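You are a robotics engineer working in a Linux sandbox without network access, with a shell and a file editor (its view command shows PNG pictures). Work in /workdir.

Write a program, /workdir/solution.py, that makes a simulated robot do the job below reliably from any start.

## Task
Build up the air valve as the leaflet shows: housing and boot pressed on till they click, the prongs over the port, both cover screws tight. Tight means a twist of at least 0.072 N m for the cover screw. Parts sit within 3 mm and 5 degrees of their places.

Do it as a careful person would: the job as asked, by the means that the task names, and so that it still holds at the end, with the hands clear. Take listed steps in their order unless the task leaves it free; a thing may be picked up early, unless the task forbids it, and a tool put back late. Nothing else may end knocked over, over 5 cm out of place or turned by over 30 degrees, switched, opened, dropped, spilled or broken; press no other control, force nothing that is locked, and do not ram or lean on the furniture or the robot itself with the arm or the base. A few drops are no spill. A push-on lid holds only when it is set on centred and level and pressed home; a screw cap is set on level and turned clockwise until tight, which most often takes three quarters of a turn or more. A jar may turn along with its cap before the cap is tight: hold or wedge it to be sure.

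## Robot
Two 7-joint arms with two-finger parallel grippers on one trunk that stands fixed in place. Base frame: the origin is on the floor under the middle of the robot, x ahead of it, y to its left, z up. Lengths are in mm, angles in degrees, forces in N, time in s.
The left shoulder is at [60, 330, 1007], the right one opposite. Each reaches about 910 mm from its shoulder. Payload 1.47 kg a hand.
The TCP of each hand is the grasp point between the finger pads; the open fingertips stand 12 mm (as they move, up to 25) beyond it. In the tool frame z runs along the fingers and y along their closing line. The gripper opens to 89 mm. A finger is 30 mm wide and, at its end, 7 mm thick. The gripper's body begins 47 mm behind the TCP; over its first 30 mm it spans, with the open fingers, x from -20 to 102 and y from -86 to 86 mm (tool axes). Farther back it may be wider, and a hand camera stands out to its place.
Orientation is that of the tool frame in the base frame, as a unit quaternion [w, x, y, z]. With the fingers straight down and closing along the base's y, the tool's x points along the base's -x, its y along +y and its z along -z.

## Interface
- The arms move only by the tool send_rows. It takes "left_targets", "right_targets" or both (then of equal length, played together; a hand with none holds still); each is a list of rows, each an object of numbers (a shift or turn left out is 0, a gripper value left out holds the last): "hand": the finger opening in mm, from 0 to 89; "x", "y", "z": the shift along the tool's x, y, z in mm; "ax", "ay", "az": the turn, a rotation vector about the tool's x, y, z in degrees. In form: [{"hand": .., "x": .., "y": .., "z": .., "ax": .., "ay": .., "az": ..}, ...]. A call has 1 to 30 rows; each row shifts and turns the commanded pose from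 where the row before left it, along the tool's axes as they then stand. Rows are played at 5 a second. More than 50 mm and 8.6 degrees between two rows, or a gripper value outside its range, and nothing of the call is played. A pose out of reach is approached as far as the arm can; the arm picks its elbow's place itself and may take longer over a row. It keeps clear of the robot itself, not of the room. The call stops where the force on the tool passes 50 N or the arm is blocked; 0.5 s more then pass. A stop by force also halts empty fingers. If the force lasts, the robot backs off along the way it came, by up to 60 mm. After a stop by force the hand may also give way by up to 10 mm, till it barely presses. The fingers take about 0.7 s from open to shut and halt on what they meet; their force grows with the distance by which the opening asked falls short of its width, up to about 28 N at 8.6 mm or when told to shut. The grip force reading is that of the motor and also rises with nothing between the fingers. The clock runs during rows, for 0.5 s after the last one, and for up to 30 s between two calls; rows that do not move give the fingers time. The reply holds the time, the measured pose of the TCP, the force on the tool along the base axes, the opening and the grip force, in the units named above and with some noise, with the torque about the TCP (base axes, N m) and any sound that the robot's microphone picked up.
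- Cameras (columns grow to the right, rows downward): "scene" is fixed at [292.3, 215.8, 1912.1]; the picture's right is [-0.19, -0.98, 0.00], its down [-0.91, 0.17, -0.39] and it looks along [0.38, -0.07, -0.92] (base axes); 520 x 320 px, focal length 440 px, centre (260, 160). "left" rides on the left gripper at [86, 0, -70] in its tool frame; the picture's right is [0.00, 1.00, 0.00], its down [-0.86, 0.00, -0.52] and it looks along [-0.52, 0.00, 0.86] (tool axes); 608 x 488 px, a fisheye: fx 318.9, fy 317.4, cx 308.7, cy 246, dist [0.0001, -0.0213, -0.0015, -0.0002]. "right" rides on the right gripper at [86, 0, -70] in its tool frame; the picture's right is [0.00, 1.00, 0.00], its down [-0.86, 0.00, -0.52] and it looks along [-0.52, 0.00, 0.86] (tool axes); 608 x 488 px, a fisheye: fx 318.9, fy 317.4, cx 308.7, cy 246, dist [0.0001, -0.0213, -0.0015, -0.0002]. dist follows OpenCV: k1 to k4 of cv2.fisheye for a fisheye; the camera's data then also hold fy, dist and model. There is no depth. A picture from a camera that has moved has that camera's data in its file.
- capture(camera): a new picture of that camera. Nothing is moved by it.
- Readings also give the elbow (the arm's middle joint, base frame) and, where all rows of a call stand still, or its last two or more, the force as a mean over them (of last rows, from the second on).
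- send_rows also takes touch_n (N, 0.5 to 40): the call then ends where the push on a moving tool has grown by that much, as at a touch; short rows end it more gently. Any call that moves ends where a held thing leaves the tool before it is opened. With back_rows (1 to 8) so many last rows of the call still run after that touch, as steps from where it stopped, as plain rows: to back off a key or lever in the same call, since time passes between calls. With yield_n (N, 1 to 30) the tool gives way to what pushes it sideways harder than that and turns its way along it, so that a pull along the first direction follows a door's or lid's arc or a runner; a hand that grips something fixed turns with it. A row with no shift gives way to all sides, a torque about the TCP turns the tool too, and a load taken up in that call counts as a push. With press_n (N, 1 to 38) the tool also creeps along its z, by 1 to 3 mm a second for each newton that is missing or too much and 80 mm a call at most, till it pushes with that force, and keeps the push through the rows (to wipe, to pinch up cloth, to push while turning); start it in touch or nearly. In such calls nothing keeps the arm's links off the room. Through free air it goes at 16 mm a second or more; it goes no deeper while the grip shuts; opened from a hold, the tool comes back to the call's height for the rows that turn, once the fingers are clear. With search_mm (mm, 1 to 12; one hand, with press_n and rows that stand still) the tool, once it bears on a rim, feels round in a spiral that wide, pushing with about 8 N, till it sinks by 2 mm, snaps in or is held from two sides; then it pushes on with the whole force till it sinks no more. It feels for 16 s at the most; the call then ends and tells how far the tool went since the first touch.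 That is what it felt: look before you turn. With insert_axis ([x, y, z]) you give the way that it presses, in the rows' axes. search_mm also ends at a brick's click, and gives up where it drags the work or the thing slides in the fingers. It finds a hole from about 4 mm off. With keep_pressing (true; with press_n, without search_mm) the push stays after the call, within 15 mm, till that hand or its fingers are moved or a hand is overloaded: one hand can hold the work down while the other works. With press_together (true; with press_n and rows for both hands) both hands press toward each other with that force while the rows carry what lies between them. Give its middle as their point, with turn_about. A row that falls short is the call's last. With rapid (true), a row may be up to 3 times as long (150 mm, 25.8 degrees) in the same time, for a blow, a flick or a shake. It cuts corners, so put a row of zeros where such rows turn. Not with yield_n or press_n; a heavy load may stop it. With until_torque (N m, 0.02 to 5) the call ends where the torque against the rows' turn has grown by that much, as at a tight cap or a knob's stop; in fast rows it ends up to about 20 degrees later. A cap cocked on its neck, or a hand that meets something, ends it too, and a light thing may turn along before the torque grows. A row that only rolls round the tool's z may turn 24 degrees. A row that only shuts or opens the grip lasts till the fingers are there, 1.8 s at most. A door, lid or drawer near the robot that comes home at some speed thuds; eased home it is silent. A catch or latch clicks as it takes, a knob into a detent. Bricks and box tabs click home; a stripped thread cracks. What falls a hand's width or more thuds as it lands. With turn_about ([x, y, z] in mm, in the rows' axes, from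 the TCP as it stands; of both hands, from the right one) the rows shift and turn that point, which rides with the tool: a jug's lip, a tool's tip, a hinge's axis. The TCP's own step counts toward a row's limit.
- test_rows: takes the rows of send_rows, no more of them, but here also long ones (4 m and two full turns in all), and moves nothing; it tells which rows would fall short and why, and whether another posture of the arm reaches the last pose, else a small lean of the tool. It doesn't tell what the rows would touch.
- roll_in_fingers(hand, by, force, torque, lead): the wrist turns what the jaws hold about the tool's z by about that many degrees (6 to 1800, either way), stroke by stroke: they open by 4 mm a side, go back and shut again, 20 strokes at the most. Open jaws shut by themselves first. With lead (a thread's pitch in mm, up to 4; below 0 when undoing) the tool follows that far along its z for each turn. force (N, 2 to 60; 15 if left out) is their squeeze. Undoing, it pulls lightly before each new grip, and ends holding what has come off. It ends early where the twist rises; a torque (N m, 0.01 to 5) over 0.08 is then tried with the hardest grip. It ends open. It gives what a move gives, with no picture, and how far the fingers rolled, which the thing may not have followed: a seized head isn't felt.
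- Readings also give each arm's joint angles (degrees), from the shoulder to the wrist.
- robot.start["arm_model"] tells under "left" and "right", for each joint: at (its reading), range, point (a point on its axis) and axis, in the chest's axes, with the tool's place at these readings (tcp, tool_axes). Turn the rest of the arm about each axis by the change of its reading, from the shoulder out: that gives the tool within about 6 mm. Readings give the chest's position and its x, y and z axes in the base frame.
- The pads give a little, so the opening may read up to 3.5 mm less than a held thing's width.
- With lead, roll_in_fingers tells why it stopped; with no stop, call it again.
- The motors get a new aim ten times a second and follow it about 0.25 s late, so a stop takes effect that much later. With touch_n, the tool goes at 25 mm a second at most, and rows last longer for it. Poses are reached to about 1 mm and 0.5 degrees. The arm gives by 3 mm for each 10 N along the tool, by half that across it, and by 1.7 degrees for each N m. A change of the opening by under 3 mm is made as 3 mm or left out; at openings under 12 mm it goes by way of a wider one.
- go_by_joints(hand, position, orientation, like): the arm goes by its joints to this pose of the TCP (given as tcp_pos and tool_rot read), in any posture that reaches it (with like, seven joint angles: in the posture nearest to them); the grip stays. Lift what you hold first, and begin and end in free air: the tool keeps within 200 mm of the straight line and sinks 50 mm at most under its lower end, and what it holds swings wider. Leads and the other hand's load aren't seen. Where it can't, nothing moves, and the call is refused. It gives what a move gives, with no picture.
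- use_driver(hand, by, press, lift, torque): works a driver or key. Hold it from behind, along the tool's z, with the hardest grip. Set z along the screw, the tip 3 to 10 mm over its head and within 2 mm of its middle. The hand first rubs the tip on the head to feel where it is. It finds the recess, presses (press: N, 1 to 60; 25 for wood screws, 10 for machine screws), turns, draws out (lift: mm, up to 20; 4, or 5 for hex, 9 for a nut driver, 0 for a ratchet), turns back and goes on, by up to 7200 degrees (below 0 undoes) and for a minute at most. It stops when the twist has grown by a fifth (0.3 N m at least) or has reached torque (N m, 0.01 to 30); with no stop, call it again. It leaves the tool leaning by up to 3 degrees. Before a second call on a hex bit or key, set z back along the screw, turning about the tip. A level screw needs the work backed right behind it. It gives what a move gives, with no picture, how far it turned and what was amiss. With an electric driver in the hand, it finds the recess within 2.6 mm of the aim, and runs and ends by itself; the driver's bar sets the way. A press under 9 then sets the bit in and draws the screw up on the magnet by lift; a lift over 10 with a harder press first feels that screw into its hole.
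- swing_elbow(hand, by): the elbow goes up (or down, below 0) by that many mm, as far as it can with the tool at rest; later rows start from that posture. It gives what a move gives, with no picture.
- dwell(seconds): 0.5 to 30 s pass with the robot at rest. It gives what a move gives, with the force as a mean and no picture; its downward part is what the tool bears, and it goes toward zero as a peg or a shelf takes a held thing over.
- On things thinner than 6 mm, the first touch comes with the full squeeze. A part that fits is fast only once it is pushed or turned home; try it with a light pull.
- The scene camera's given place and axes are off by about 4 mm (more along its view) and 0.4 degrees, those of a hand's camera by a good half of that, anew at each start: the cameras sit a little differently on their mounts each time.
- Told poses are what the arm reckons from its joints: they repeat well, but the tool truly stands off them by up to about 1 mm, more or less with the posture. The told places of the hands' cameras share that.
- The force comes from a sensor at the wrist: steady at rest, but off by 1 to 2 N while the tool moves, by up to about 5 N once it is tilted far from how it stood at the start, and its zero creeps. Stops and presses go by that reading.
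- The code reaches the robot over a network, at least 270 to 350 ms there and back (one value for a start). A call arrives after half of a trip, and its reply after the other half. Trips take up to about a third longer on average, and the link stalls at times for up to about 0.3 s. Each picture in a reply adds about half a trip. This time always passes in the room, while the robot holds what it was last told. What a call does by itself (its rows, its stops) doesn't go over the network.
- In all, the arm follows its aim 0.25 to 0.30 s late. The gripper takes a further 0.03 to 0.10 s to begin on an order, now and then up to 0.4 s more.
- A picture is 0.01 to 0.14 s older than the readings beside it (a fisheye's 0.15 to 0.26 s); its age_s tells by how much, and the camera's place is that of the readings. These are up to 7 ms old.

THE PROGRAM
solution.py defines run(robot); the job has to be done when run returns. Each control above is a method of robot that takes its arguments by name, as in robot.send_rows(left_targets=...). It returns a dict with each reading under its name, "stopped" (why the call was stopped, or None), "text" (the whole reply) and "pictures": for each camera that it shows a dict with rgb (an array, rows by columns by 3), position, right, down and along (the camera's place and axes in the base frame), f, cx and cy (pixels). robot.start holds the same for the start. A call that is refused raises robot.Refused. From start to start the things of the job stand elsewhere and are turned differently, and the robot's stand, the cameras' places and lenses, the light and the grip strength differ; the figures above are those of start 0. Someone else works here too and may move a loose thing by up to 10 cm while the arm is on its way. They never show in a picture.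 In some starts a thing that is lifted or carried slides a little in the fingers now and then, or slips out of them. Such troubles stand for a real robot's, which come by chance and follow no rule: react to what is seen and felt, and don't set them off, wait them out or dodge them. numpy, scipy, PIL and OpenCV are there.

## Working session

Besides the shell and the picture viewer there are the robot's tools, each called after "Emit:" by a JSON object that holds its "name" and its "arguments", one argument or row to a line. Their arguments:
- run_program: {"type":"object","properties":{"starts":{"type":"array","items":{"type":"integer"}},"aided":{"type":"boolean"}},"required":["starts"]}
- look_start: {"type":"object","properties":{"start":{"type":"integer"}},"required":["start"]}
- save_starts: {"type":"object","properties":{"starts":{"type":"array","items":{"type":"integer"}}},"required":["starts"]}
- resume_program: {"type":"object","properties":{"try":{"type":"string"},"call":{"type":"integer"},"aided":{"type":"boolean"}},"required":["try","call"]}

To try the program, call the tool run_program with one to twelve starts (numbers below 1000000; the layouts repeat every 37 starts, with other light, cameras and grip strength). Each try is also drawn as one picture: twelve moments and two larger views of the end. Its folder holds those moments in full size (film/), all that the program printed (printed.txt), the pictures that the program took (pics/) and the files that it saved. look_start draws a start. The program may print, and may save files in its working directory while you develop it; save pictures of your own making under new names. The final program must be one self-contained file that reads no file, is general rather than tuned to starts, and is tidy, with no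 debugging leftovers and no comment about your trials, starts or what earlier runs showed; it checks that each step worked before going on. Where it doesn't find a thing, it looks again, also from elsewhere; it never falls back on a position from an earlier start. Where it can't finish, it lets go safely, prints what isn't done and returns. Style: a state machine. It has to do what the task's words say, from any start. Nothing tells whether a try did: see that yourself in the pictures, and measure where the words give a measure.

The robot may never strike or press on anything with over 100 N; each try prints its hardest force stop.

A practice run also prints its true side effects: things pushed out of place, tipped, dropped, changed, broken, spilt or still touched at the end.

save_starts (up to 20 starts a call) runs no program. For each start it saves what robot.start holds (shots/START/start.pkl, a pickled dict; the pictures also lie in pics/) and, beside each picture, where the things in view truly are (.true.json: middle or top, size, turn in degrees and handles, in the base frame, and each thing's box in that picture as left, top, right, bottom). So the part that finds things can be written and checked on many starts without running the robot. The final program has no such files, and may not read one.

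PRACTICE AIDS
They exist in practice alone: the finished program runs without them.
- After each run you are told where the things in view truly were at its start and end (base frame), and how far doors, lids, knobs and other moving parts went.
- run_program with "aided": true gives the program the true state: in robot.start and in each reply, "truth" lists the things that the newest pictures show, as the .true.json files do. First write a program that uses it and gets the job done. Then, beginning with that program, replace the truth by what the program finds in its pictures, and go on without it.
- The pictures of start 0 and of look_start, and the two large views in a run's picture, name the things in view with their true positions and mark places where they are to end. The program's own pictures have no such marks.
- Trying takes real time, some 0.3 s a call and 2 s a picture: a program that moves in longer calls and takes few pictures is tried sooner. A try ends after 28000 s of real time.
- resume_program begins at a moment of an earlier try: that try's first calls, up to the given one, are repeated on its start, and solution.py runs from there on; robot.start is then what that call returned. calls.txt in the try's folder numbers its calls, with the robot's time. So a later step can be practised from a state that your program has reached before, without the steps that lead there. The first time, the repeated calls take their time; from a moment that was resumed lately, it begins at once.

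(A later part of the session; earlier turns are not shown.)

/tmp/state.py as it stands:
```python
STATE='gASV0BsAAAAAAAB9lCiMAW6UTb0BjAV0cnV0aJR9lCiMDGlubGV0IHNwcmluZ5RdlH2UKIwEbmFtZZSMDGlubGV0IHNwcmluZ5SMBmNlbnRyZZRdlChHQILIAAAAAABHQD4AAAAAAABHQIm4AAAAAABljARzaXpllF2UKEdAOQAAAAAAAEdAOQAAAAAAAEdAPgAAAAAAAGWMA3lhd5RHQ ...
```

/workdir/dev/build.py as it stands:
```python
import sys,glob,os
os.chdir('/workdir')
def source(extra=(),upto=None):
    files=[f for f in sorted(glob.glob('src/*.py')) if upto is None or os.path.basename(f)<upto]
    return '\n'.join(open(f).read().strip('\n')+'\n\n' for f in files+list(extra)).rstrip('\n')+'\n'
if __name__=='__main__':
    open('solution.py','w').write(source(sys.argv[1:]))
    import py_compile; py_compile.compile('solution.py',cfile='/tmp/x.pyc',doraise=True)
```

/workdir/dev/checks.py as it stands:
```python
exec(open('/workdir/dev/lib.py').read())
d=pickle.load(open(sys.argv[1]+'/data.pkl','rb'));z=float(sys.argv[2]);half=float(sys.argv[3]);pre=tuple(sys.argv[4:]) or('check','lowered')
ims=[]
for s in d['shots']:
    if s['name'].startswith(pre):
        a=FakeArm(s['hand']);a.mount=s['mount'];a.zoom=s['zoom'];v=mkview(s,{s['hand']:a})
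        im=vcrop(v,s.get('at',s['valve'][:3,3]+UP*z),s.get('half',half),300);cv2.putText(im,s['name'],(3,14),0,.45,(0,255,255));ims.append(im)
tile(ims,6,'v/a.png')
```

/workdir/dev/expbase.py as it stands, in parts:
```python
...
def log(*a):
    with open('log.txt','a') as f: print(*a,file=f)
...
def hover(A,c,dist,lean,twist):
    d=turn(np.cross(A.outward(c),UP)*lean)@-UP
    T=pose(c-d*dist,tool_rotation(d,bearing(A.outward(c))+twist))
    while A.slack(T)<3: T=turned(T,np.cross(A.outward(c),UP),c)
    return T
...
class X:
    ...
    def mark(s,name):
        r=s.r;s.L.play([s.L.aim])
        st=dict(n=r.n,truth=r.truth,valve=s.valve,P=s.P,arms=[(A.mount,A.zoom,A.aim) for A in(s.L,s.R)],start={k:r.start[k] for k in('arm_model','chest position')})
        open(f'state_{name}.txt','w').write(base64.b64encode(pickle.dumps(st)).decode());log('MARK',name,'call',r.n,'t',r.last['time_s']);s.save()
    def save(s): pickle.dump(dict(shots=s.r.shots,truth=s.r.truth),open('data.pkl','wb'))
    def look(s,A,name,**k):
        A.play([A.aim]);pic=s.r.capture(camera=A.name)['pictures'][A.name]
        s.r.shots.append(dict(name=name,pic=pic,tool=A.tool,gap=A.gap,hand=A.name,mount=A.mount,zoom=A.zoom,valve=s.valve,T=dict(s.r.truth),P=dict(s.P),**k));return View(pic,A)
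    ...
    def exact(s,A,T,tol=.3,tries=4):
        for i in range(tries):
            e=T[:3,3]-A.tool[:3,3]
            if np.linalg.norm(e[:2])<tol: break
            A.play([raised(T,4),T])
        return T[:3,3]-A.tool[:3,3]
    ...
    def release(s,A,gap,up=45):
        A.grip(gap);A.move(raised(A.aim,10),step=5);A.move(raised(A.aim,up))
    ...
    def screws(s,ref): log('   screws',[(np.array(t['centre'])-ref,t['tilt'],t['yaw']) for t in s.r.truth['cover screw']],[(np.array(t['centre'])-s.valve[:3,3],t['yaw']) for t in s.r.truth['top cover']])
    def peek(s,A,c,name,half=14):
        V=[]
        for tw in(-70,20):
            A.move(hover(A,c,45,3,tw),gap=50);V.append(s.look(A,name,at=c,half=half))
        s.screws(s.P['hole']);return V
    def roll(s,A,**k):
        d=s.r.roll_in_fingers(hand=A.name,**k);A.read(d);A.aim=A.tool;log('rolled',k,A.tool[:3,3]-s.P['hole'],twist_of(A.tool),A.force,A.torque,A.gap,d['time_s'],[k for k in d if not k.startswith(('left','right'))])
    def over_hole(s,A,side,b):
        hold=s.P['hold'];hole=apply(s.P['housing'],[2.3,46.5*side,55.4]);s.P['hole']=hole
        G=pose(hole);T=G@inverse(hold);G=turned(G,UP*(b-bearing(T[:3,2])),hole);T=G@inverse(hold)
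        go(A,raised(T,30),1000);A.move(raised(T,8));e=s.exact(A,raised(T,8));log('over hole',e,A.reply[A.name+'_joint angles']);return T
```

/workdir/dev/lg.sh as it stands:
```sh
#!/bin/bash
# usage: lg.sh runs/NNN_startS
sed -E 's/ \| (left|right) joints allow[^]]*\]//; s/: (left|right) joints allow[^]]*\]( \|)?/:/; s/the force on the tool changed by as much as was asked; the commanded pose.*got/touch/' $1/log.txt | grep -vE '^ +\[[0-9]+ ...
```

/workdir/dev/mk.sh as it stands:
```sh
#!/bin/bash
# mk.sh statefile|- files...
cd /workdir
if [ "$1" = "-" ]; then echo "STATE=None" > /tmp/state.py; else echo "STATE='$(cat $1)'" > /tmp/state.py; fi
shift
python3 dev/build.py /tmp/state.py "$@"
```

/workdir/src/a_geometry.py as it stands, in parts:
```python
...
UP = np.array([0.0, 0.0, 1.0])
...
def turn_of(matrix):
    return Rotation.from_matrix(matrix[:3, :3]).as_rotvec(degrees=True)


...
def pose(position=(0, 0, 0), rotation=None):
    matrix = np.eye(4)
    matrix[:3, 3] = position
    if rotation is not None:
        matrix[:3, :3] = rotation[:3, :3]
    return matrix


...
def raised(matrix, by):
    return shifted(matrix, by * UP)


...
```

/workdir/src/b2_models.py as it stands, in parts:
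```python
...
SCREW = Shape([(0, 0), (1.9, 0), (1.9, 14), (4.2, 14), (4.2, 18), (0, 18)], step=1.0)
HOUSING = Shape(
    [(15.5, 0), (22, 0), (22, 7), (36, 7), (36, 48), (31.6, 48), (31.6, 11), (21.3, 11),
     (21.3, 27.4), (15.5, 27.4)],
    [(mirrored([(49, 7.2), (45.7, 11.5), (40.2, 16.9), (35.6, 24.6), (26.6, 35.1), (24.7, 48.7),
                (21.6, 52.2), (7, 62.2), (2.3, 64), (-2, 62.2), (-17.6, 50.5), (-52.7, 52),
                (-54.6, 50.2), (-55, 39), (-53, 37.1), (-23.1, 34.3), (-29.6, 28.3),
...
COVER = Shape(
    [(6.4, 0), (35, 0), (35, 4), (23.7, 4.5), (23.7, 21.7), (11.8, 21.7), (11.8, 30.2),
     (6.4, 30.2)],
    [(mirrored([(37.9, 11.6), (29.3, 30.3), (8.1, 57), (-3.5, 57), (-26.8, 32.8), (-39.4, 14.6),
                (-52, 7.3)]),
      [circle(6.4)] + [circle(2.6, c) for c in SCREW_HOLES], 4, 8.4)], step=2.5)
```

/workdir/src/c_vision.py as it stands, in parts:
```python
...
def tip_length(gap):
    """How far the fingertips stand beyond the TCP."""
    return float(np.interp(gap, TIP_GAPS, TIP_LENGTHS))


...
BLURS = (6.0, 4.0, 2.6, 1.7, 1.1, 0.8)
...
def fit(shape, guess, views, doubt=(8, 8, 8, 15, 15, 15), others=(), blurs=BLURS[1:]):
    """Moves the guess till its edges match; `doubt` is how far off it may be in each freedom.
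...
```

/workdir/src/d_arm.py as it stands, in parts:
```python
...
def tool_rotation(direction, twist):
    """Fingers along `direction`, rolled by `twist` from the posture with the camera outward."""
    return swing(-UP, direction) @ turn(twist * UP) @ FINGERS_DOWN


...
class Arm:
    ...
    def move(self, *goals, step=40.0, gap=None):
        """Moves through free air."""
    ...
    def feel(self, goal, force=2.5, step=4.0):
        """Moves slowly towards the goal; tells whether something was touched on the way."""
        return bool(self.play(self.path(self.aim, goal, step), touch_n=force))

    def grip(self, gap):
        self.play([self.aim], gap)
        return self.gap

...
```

View /workdir/v/a.png

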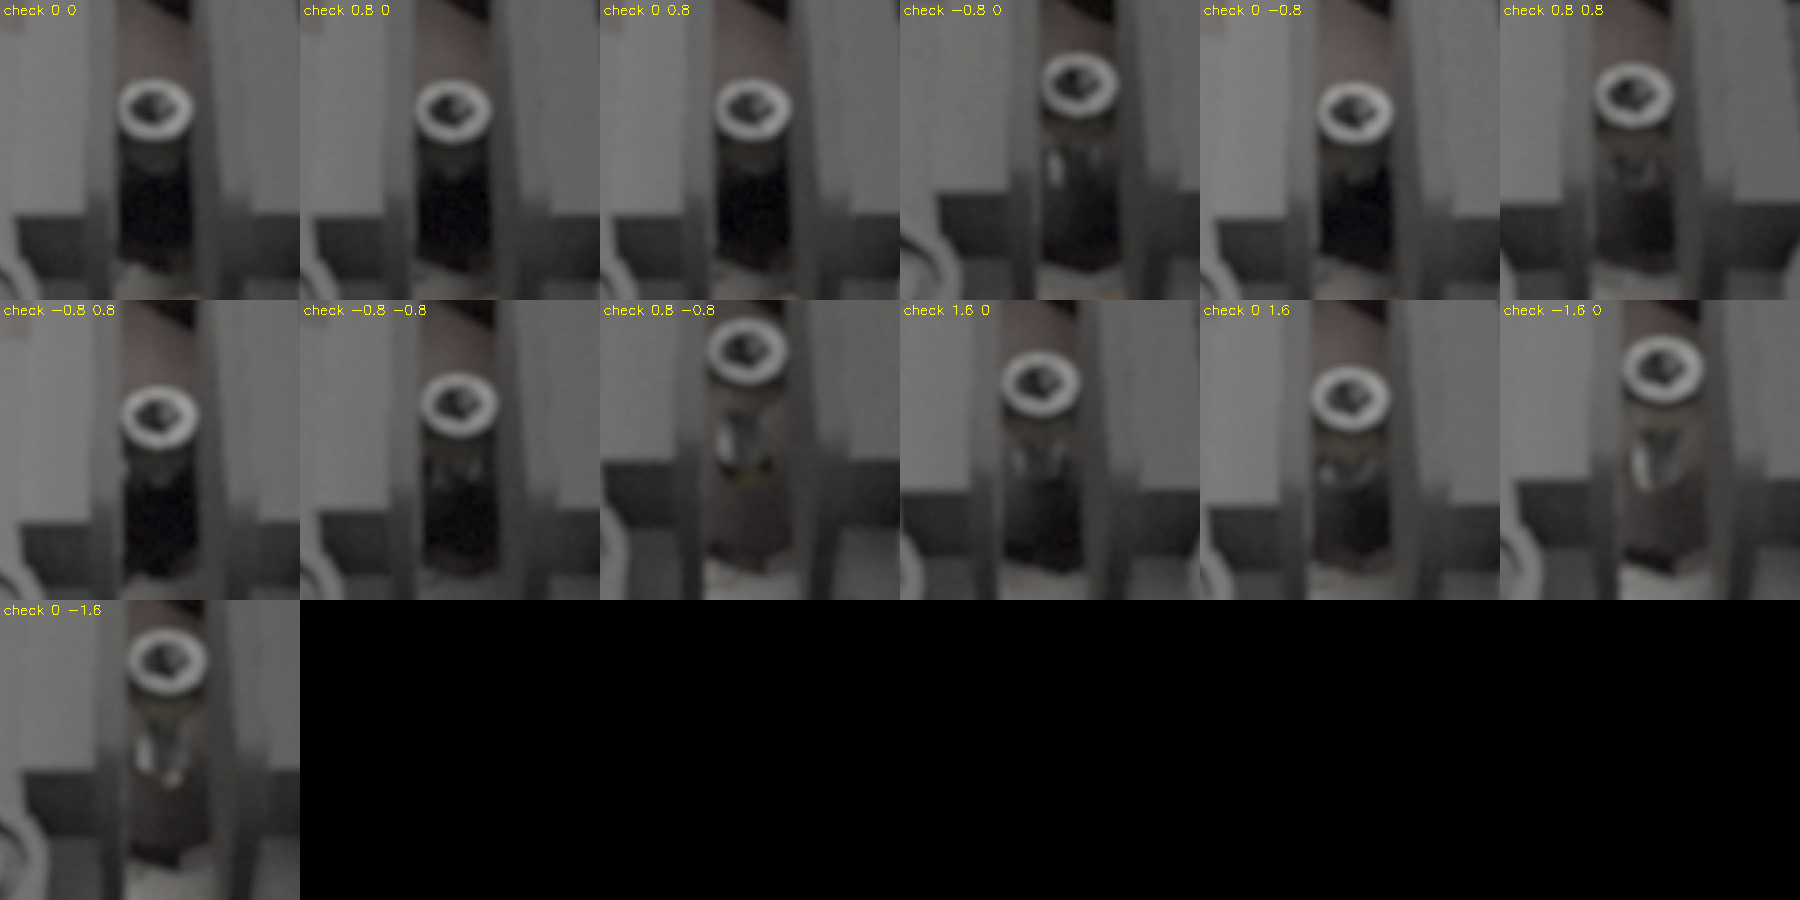

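```bash
cd /workdir
cat > dev/e1.py <<'E'
def run(robot):
    x=X(robot,STATE);A=x.L
    try:
        T=x.over_hole(A,1,-70);hole=x.P['hole'];hold=x.P['hold']
        hit=A.feel(raised(T,-7),2,1);log('hit',hit,(A.tool@hold)[:3,3]-hole)
        A.grip(16);A.move(raised(A.aim,15),step=4);A.move(raised(A.aim,60))
        A.move(hover(A,hole,100,3,-70))
        V=x.peek(A,hole+UP*10,'check screw')
        p,q=fit(SCREW,pose(hole-UP*4),V,doubt=(2,2,2,6,6,6),others=[(COVER,x.P['cover'])],blurs=BLURS[2:]);log('screw',p[:3,3]-hole,turn_of(p),q.mean())
        x.mark('screw_set')
        T=pose(hole+UP*(-4+14+.3+tip_length(9)),tool_rotation(-UP,0))
        A.move(raised(T,20),gap=18);log(A.feel(T,3));log(x.exact(A,T));A.grip(0);log(A.gap,A.force,A.torque);x.mark('gripped')
        for i in range(3):
            x.roll(A,by=720,lead=0.7,torque=0.075)
            x.look(A,'check rolled',at=hole+UP*8,half=20);x.screws(hole)
        x.mark('rolled')
        A.move(raised(A.aim,30));x.peek(A,hole+UP*6,'check screw')
    finally: x.save()
E
dev/mk.sh runs/015_start35/state_screw_held.txt dev/expbase.py dev/e1.py
```

```text
(no output)
```

Emit:
{"name": "resume_program", "arguments": {
  "try": "015_start35",
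  "call": 445,
  "aided": true
}}

```text
start 35: the program crashed; ended at 892 s after 34 calls; force stops 0; side effects: none; picture: runs/018_start35/film.png
truly, at the start (base frame, mm): inlet spring middle [741.0, 264.0, 755.0], turned 26.0 degrees; inlet poppet middle [497.0, 18.0, 770.0], turned 29.0 degrees; fibre gasket middle [540.0, 345.0, 761.0], turned -90.0 degrees; piston spring middle [605.0, 289.0, 770.0], turned 175.0 degrees; valve piston middle [632.0, 415.0, 763.0], turned -118.0 degrees; rubber buffer middle [657.0, -222.0, 759.0], turned -90.0 degrees; thrust ring middle [657.0, -288.0, 762.0], turned -90.0 degrees; top cover middle [643.0, -120.0, 767.0], turned -90.0 degrees; plunger middle [595.0, -222.0, 771.0], turned -90.0 degrees; piston housing middle [637.0, 195.0, 780.0], turned -90.0 degrees; dust boot middle [605.0, -360.0, 750.0], turned -33.0 degrees; cross screwdriver middle [520.0, -195.0, 767.0], turned -90.0 degrees; mounted air valve middle [593.0, 30.0, 802.0], turned -90.0 degrees; valve board middle [595.0, 30.0, 752.0], turned -90.0 degrees
truly, at the end (base frame, mm): fibre gasket middle [600.0, 30.0, 851.0], turned -120.0 degrees; top cover middle [593.0, 29.0, 912.0], turned -90.0 degrees; plunger middle [595.0, -222.0, 771.0], turned -90.0 degrees; piston housing middle [597.0, 30.0, 872.0], turned -90.0 degrees; cover screw middle [602.0, 76.0, 900.0], turned 118.0 degrees; dust boot middle [605.0, -360.0, 750.0], turned -33.0 degrees; mounted air valve middle [593.0, 30.0, 802.0], turned -90.0 degrees; valve board middle [595.0, 30.0, 752.0], turned -90.0 degrees; valve leaflet middle [884.0, 27.0, 873.0], turned -88.0 degrees; cross screwdriver middle [520.0, -195.0, 767.0], turned -90.0 degrees
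Traceback (most recent call last):
  File "solution.py", line 829, in run
    A.move(raised(A.aim,30));x.peek(A,hole+UP*6,'check screw')
                             ~~~~~~^^^^^^^^^^^^^^^^^^^^^^^^^^^
  File "solution.py", line 803, in peek
    A.move(hover(A,c,45,3,tw),gap=50);V.append(s.look(A,name,at=c,half=half))
    ~~~~~~^^^^^^^^^^^^^^^^^^^^^^^^^^^
  File "solution.py", line 597, in move
    raise Trouble(f"the {self.name} hand fell short")
<run_path>.Trouble: the left hand fell short
```

```bash
cd /workdir && dev/lg.sh runs/018_start35 600 | sed 's/, (array(\[ *10[0-9].*0.0)\]/]/'; python3 dev/checks.py runs/018_start35 60 66; cat runs/018_start35/printed.txt | head -5; ls runs/018_start35
```

```text
over hole [-0.2  -0.16 -0.53] [5.4, 22.1, -2.8, 123.7, 107.1, 74.7, -146.4]
      [450] send_rows: stopped in row 12 (left hand): touch
hit True [ 0.16 -0.5   0.34]
   screws [(array([-0.4 , -0.18,  5.69]), 0, 124.0)] [(array([-7.08,  0.4 , 62.59]), -91.0)]
screw [ 0.12 -1.22 -2.  ] [-3.29 -1.24  0.05] 0.4359677941784796
MARK screw_set call 461 t 737.6
False
[-0.2  -0.02 -0.56]
8.7 [-0.1 -0.2 -0.8] [-0.08 -0.04 -0.01]
MARK gripped call 466 t 744.5
      [467] roll_in_fingers: fingers rolled: 720.0 | strokes: 5
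rolled {'by': 720, 'lead': 0.7, 'torque': 0.075} [ 0.2   0.12 34.99] 180.0 [-0.4  0.5 -0.9] [-0.09 -0.05 -0.02] 14.7 784.6 ['stopped', 'text', 'time_s', 'chest position', 'chest axes', 'fingers rolled', 'strokes', 'truth', 'pictures']
   screws [(array([-0.4 , -0.18,  3.69]), 0, 124.0)] [(array([-6.08, -0.6 , 62.59]), -91.0)]
      [470] roll_in_fingers: fingers rolled: 720.0 | strokes: 5
rolled {'by': 720, 'lead': 0.7, 'torque': 0.075} [ 0.5  -0.18 32.29] 179.5416362084918 [-0.3  0.4 -1.1] [-0.08 -0.04 -0.02] 14.7 833.2 ['stopped', 'text', 'time_s', 'chest position', 'chest axes', 'fingers rolled', 'strokes', 'truth', 'pictures']
   screws [(array([-0.4 , -0.18,  2.69]), 0, 119.0)]
      [473] roll_in_fingers: fingers rolled: 720.0 | strokes: 5
rolled {'by': 720, 'lead': 0.7, 'torque': 0.075} [-0.1  -0.18 31.29] 179.08328708399912 [ 0.   0.7 -0.4] [-0.07 -0.03 -0.02] 14.7 882.5 ['stopped', 'text', 'time_s', 'chest position', 'chest axes', 'fingers rolled', 'strokes', 'truth', 'pictures']
   screws [(array([-0.4 , -1.18,  0.69]), 0, 118.0)]
MARK rolled call 476 t 885.2
      [478] send_rows: left hand out of reach, approached as far as the arm can: row 8 (row 8: joint 7 at its end (1 is at the shoulder); short by 0.0 mm and 7.0 degrees)
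      [479] send_rows: left hand out of reach, approached as far as the arm can: row 1 (row 1: joint 7 at its end (1 is at the shoulder); short by 0.0 mm and 7.0 degrees)
Traceback (most recent call last):
calls.txt
data.pkl
film
film.png
log.txt
pics
printed.txt
solution.py
state_gripped.txt
state_rolled.txt
state_screw_set.txt
```

View /workdir/v/a.png

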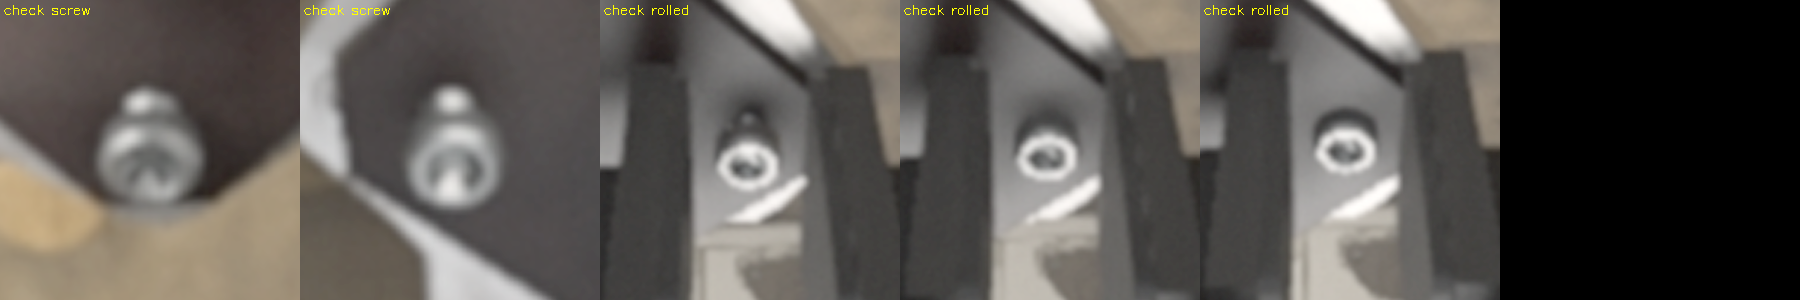

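```bash
cd /workdir; ls; ls src dev runs; wc -l src/* dev/*.py
```

```text
dev
pics
runs
shots
solution.py
src
start0
stats.py
v
dev:
base0.py
build.py
checks.py
collect.py
dims.py
e1.py
expbase.py
lg.sh
lib.py
mk.sh
vt.py

runs:
002_start1
004_start3
005_start3
006_start12
006_start35
007_start12
007_start35
008_start12
008_start35
009_start12
010_start12
010_start35
011_start1
011_start16
011_start20
011_start32
011_start4
011_start5
012_start12
012_start33
012_start35
013_start35
014_start35
015_start35
016_start35
017_start35
018_start35

src:
a_geometry.py
b1_shapes.py
b2_models.py
c_vision.py
d_arm.py
  104 src/a_geometry.py
  152 src/b1_shapes.py
   39 src/b2_models.py
  177 src/c_vision.py
  150 src/d_arm.py
   89 dev/base0.py
    8 dev/build.py
    8 dev/checks.py
   46 dev/collect.py
   27 dev/dims.py
   18 dev/e1.py
  184 dev/expbase.py
   81 dev/lib.py
   54 dev/vt.py
 1137 total
```

```bash
cd /workdir; cat src/a_geometry.py src/b1_shapes.py src/b2_models.py
```

```text
"""Builds up the air valve shown on the leaflet.

Every part is found by fitting its outline to pictures of the hand cameras. Grasps are planned
against a height map of the bench. A state machine takes each part through find, pick, fit and
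verify, and goes back to looking whenever a check fails.

Lengths are in mm and angles in degrees; poses are 4 x 4 matrices in the base frame.
"""
import itertools
from dataclasses import dataclass, field

import cv2
import numpy as np
from scipy import ndimage
from scipy.spatial.transform import Rotation

# ------------------------------------------------------------------------------------ geometry

UP = np.array([0.0, 0.0, 1.0])


class Trouble(Exception):
    """A step did not go as planned."""


def unit(v):
    v = np.asarray(v, float)
    return v / (np.linalg.norm(v, axis=-1, keepdims=True) + 1e-12)


def turn(vector):
    return Rotation.from_rotvec(np.asarray(vector, float), degrees=True).as_matrix()


def turn_of(matrix):
    return Rotation.from_matrix(matrix[:3, :3]).as_rotvec(degrees=True)


def swing(a, b):
    """The shortest rotation that takes direction a to direction b."""
    axis = np.cross(a, b)
    if np.linalg.norm(axis) < 1e-9:
        axis = np.cross(a, [0.6, 0.8, 0.0])
    return turn(unit(axis) * angle(a, b))


def angle(a, b):
    return float(np.degrees(np.arccos(np.clip(unit(a) @ unit(b), -1, 1))))


def wrap(degrees):
    return (degrees + 180) % 360 - 180


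def heading(degrees):
    return np.array([np.cos(np.radians(degrees)), np.sin(np.radians(degrees)), 0.0])


def bearing(v):
    return float(np.degrees(np.arctan2(v[1], v[0])))


def pose(position=(0, 0, 0), rotation=None):
    matrix = np.eye(4)
    matrix[:3, 3] = position
    if rotation is not None:
        matrix[:3, :3] = rotation[:3, :3]
    return matrix


def inverse(matrix):
    return pose(-matrix[:3, :3].T @ matrix[:3, 3], matrix[:3, :3].T)


def apply(matrix, points):
    return np.asarray(points, float) @ matrix[:3, :3].T + matrix[:3, 3]


def shifted(matrix, by):
    return pose(matrix[:3, 3] + by, matrix)


def raised(matrix, by):
    return shifted(matrix, by * UP)


def turned(matrix, vector, about):
    """The pose after a rotation about a point of the base frame."""
    rotation = turn(vector)
    return pose(about + rotation @ (matrix[:3, 3] - about), rotation @ matrix[:3, :3])


def tilt_of(matrix):
    return angle(matrix[:3, 2], UP)


def span(low, high, step):
    return np.linspace(low, high, max(2, int(np.ceil(abs(high - low) / step)) + 1))


def lattice(*axes):
    return np.stack(np.meshgrid(*axes, indexing="ij"), -1).reshape(-1, len(axes))



# -------------------------------------------------------------------------------------- shapes


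def circle(radius, centre=(0, 0), step=2.5):
    t = np.linspace(0, 2 * np.pi, max(12, int(2 * np.pi * radius / step)), endpoint=False)
    return np.column_stack([np.cos(t), np.sin(t)]) * radius + centre


def mirrored(half):
    half = np.array(half, float)
    return np.vstack([half, half[::-1] * [1, -1]])


def rectangle(x0, x1, y0, y1):
    return np.array([(x0, y0), (x1, y0), (x1, y1), (x0, y1)], float)


def tube(outer, inner, height):
    return [(inner, 0), (outer, 0), (outer, height), (inner, height)]


def walk(outline, step):
    """Points along a closed outline, with the direction of the outline at each."""
    points, directions = [], []
    for a, b in zip(outline, np.roll(outline, -1, 0)):
        count = max(1, int(round(np.linalg.norm(b - a) / step)))
        points.append(a + (np.arange(count)[:, None] + 0.5) / count * (b - a))
        directions.append(np.tile(unit(b - a), (count, 1)))
    return np.vstack(points), np.vstack(directions)


def at_height(points, z):
    return np.column_stack([points, np.broadcast_to(z, len(points))])


class Region:
    """The signed distance to a flat outline with holes."""

    def __init__(self, outline, holes=()):
        self.step = max(0.2, np.ptp(outline, axis=0).max() / 600)
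        self.origin = outline.min(0) - 8
        size = ((np.ptp(outline, axis=0) + 16) / self.step).astype(int)
        mask = np.zeros(size, np.uint8)
        for loop, value in [(outline, 1)] + [(hole, 0) for hole in holes]:
            cells = np.round((loop - self.origin) / self.step * 16).astype(np.int32)
            cv2.fillPoly(mask, [cells[:, ::-1].copy()], value, shift=4)
        outside, inside = (ndimage.distance_transform_edt(m) for m in (1 - mask, mask))
        self.grid = np.where(mask, 1 - inside, outside).astype(np.float32) * self.step

    def __call__(self, a, b):
        i, j = (np.clip((v - origin) / self.step + 0.5, 0, size - 1).astype(int)
                for v, origin, size in zip((a, b), self.origin, self.grid.shape))
        return self.grid[i, j]


class Shape:
    """A solid made of a profile (radius, height) turned about z, and of flat plates.

    A plate is (outline, holes, bottom, top). The profile runs anticlockwise.
    """

    def __init__(self, profile=(), plates=(), step=2.0):
        self.profile, self.step = np.array(profile, float).reshape(-1, 2), step
        self.round = not plates
        self.section = None
        self.plates = [(Region(outline, holes), low, high) for outline, holes, low, high in plates]
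        edges, skin = [], []
        if len(profile):
            radii = np.where(self.profile[:, 0] > 0, self.profile[:, 0], -9)
            self.section = Region(np.column_stack([radii, self.profile[:, 1]]))
            sides = unit(np.roll(self.profile, -1, 0) - self.profile)
            self.normals = sides[:, ::-1] * [1, -1]
            for i, (radius, z) in enumerate(self.profile):
                if radius > 0:
                    out = unit(circle(radius, step=step))
                    faces = [at_height(out * n[0], n[1]) for n in self.normals[[i - 1, i]]]
                    edges.append([at_height(out * radius, z),
                                  at_height(out[:, ::-1] * [-1, 1], 0), *faces])
            skin += [at_height(circle(radius, step=step), z)
                     for radius, z in np.vstack([walk(self.profile, step)[0], self.profile])]
        for (outline, holes, low, high), (region, _, _) in zip(plates, self.plates):
            for loop in (outline, *holes):
                points, along = walk(loop, step)
                across = at_height(along[:, ::-1] * [1, -1], 0)
                for z, face in {low: -UP, high: UP}.items():
                    edges.append([at_height(points, z), at_height(along, 0), across,
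                                  np.tile(face, (len(points), 1))])
                skin += [at_height(points, z) for z in span(low, high, step)]
            inner = lattice(*(span(a, b, step) for a, b in zip(outline.min(0), outline.max(0))))
            skin += [at_height(inner[region(*inner.T) < 0], z) for z in (low, high)]
        skin = np.vstack(skin)
        self.skin = skin[self.distance(skin) > -0.6]
        self.centre = (self.skin.min(0) + self.skin.max(0)) / 2
        self.radius = np.linalg.norm(self.skin - self.centre, axis=1).max()
        self.height = self.skin[:, 2].max()
        edges = [np.vstack(column) for column in zip(*edges)]
        creased = np.sum(edges[2] * edges[3], 1) < 0.8
        real = self.stands_out(*edges[:3]) | ~creased
        self.edges, self.creased = [column[real] for column in edges], creased[real]

    def distance(self, points):
        x, y, z = np.moveaxis(points, -1, 0)
        distance = self.section(np.hypot(x, y), z) if self.section else np.inf
        for region, low, high in self.plates:
            distance = np.minimum(distance,
                                  np.maximum(region(x, y), np.maximum(low - z, z - high)))
        return distance

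    def stands_out(self, points, tangents, normals):
        """Which edges are not buried in the solid or flush with one of its faces."""
        a, b = 0.9 * unit(circle(4, step=0.6) + 0.01).T[:, :, None, None]
        around = points + a * normals + b * np.cross(tangents, normals)
        inside = (self.distance(around) <= 0.05).mean(0)
        return (abs(inside - 0.5) > 0.09) & (inside < 0.92)

    def outline(self, eye):
        """Points and directions of all lines that can show as edges from this place."""
        points, tangents, first, second = self.edges
        sight = eye - points
        shown = self.creased | (np.sum(first * sight, 1) * np.sum(second * sight, 1) < 0)
        points, tangents = [points[shown]], [tangents[shown]]
        for i, (a, b) in enumerate(zip(self.profile, np.roll(self.profile, -1, 0))):
            outward, upward = self.normals[i]
            if outward < 0.3 or np.linalg.norm(b - a) < 1.9:
                continue
            cosine = (a[0] - upward * (eye[2] - a[1]) / outward) / (np.hypot(*eye[:2]) + 1e-6)
            if abs(cosine) < 1:
                line = walk(np.array([a, b]), 0.75 * self.step)[0]
                line = line[:len(line) // 2]
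                for side in (1, -1):
                    out = heading(bearing(eye) + side * np.degrees(np.arccos(cosine)))
                    points.append(line[:, :1] * out + line[:, 1:] * UP)
                    tangents.append(np.tile(unit((b - a) @ [out, UP]), (len(line), 1)))
        return np.vstack(points), np.vstack(tangents)

    def hides(self, points, eye):
        """Which points lie behind the solid; both are given in the shape's frame."""
        sight = unit(eye - points)
        middle = np.sum((self.centre - points) * sight, 1)
        miss = np.sum((points + middle[:, None] * sight - self.centre) ** 2, 1)
        near = np.flatnonzero((miss < self.radius ** 2) & (middle > -self.radius))
        hidden = np.zeros(len(points), bool)
        travel = np.maximum(middle[near] - self.radius, 0.8)
        while len(near):
            distance = self.distance(points[near] + travel[:, None] * sight[near])
            hidden[near[distance < -0.25]] = True
            travel = travel + np.maximum(distance, 1.0)
            going = (distance >= -0.25) & (travel < middle[near] + self.radius)
            near, travel = near[going], travel[going]
        return hidden


def spring(outer, inner, height):
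    return Shape([(inner + 0.8, 1), (outer - 0.8, 1), (outer, 2.8), (outer, height - 2.8),
                  (outer - 0.8, height - 1), (inner + 0.8, height - 1), (inner, height - 2.8),
                  (inner, 2.8)])


SCREW_HOLES = [(2.3, 46.5), (2.3, -46.5)]
QUARTER = np.array([(31.8, 3), (31, 8), (29.9, 14), (29.9, 25.3), (28.5, 28.5), (25.3, 29.9),
                    (14, 29.9), (8, 31), (3, 31.8)])
FLANGE = Shape(plates=[(mirrored(np.vstack([QUARTER, QUARTER[::-1] * [-1, 1]])),
                        [circle(24.3)] + [circle(1.8, c) for c in lattice(*[[-23.8, 23.8]] * 2)],
                        0, 0)])
INLET_SPRING = spring(12.1, 9.1, 29.4)
PISTON_SPRING = spring(14.6, 11.3, 34.4)
POPPET = Shape([(0, 0), (8.75, 0), (8.75, 14), (16.1, 14), (15.9, 16.5), (5.8, 16.5), (5.8, 35.3),
                (5, 36.5), (0, 36.5)])
GASKET = Shape(tube(31.9, 24.9, 1.8))
PISTON = Shape([(0, 0), (11, 0), (11, 12), (30.4, 12), (30.4, 22.8), (6.9, 22.8), (6.9, 45.3),
                (0, 45.3)])
BUFFER = Shape(tube(17, 7.5, 13))
RING = Shape(tube(18.9, 7.4, 4.3))
PLUNGER = Shape(tube(6, 0, 37.2), step=1.5)
BOOT = Shape([(12.6, 0), (16.3, 0), (16.3, 10.5), (9.3, 21), (6.1, 21), (6.1, 17), (12.6, 9)])
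SCREW = Shape([(0, 0), (1.9, 0), (1.9, 14), (4.2, 14), (4.2, 18), (0, 18)], step=1.0)
HOUSING = Shape(
    [(15.5, 0), (22, 0), (22, 7), (36, 7), (36, 48), (31.6, 48), (31.6, 11), (21.3, 11),
     (21.3, 27.4), (15.5, 27.4)],
    [(mirrored([(49, 7.2), (45.7, 11.5), (40.2, 16.9), (35.6, 24.6), (26.6, 35.1), (24.7, 48.7),
                (21.6, 52.2), (7, 62.2), (2.3, 64), (-2, 62.2), (-17.6, 50.5), (-52.7, 52),
                (-54.6, 50.2), (-55, 39), (-53, 37.1), (-23.1, 34.3), (-29.6, 28.3),
                (-35.4, 20.6), (-39.2, 12), (-40.8, 4)]),
      [circle(36)] + [circle(2.8, c) for c in SCREW_HOLES], 48.5, 55.4)], step=2.5)
COVER = Shape(
    [(6.4, 0), (35, 0), (35, 4), (23.7, 4.5), (23.7, 21.7), (11.8, 21.7), (11.8, 30.2),
     (6.4, 30.2)],
    [(mirrored([(37.9, 11.6), (29.3, 30.3), (8.1, 57), (-3.5, 57), (-26.8, 32.8), (-39.4, 14.6),
                (-52, 7.3)]),
      [circle(6.4)] + [circle(2.6, c) for c in SCREW_HOLES], 4, 8.4)], step=2.5)
```

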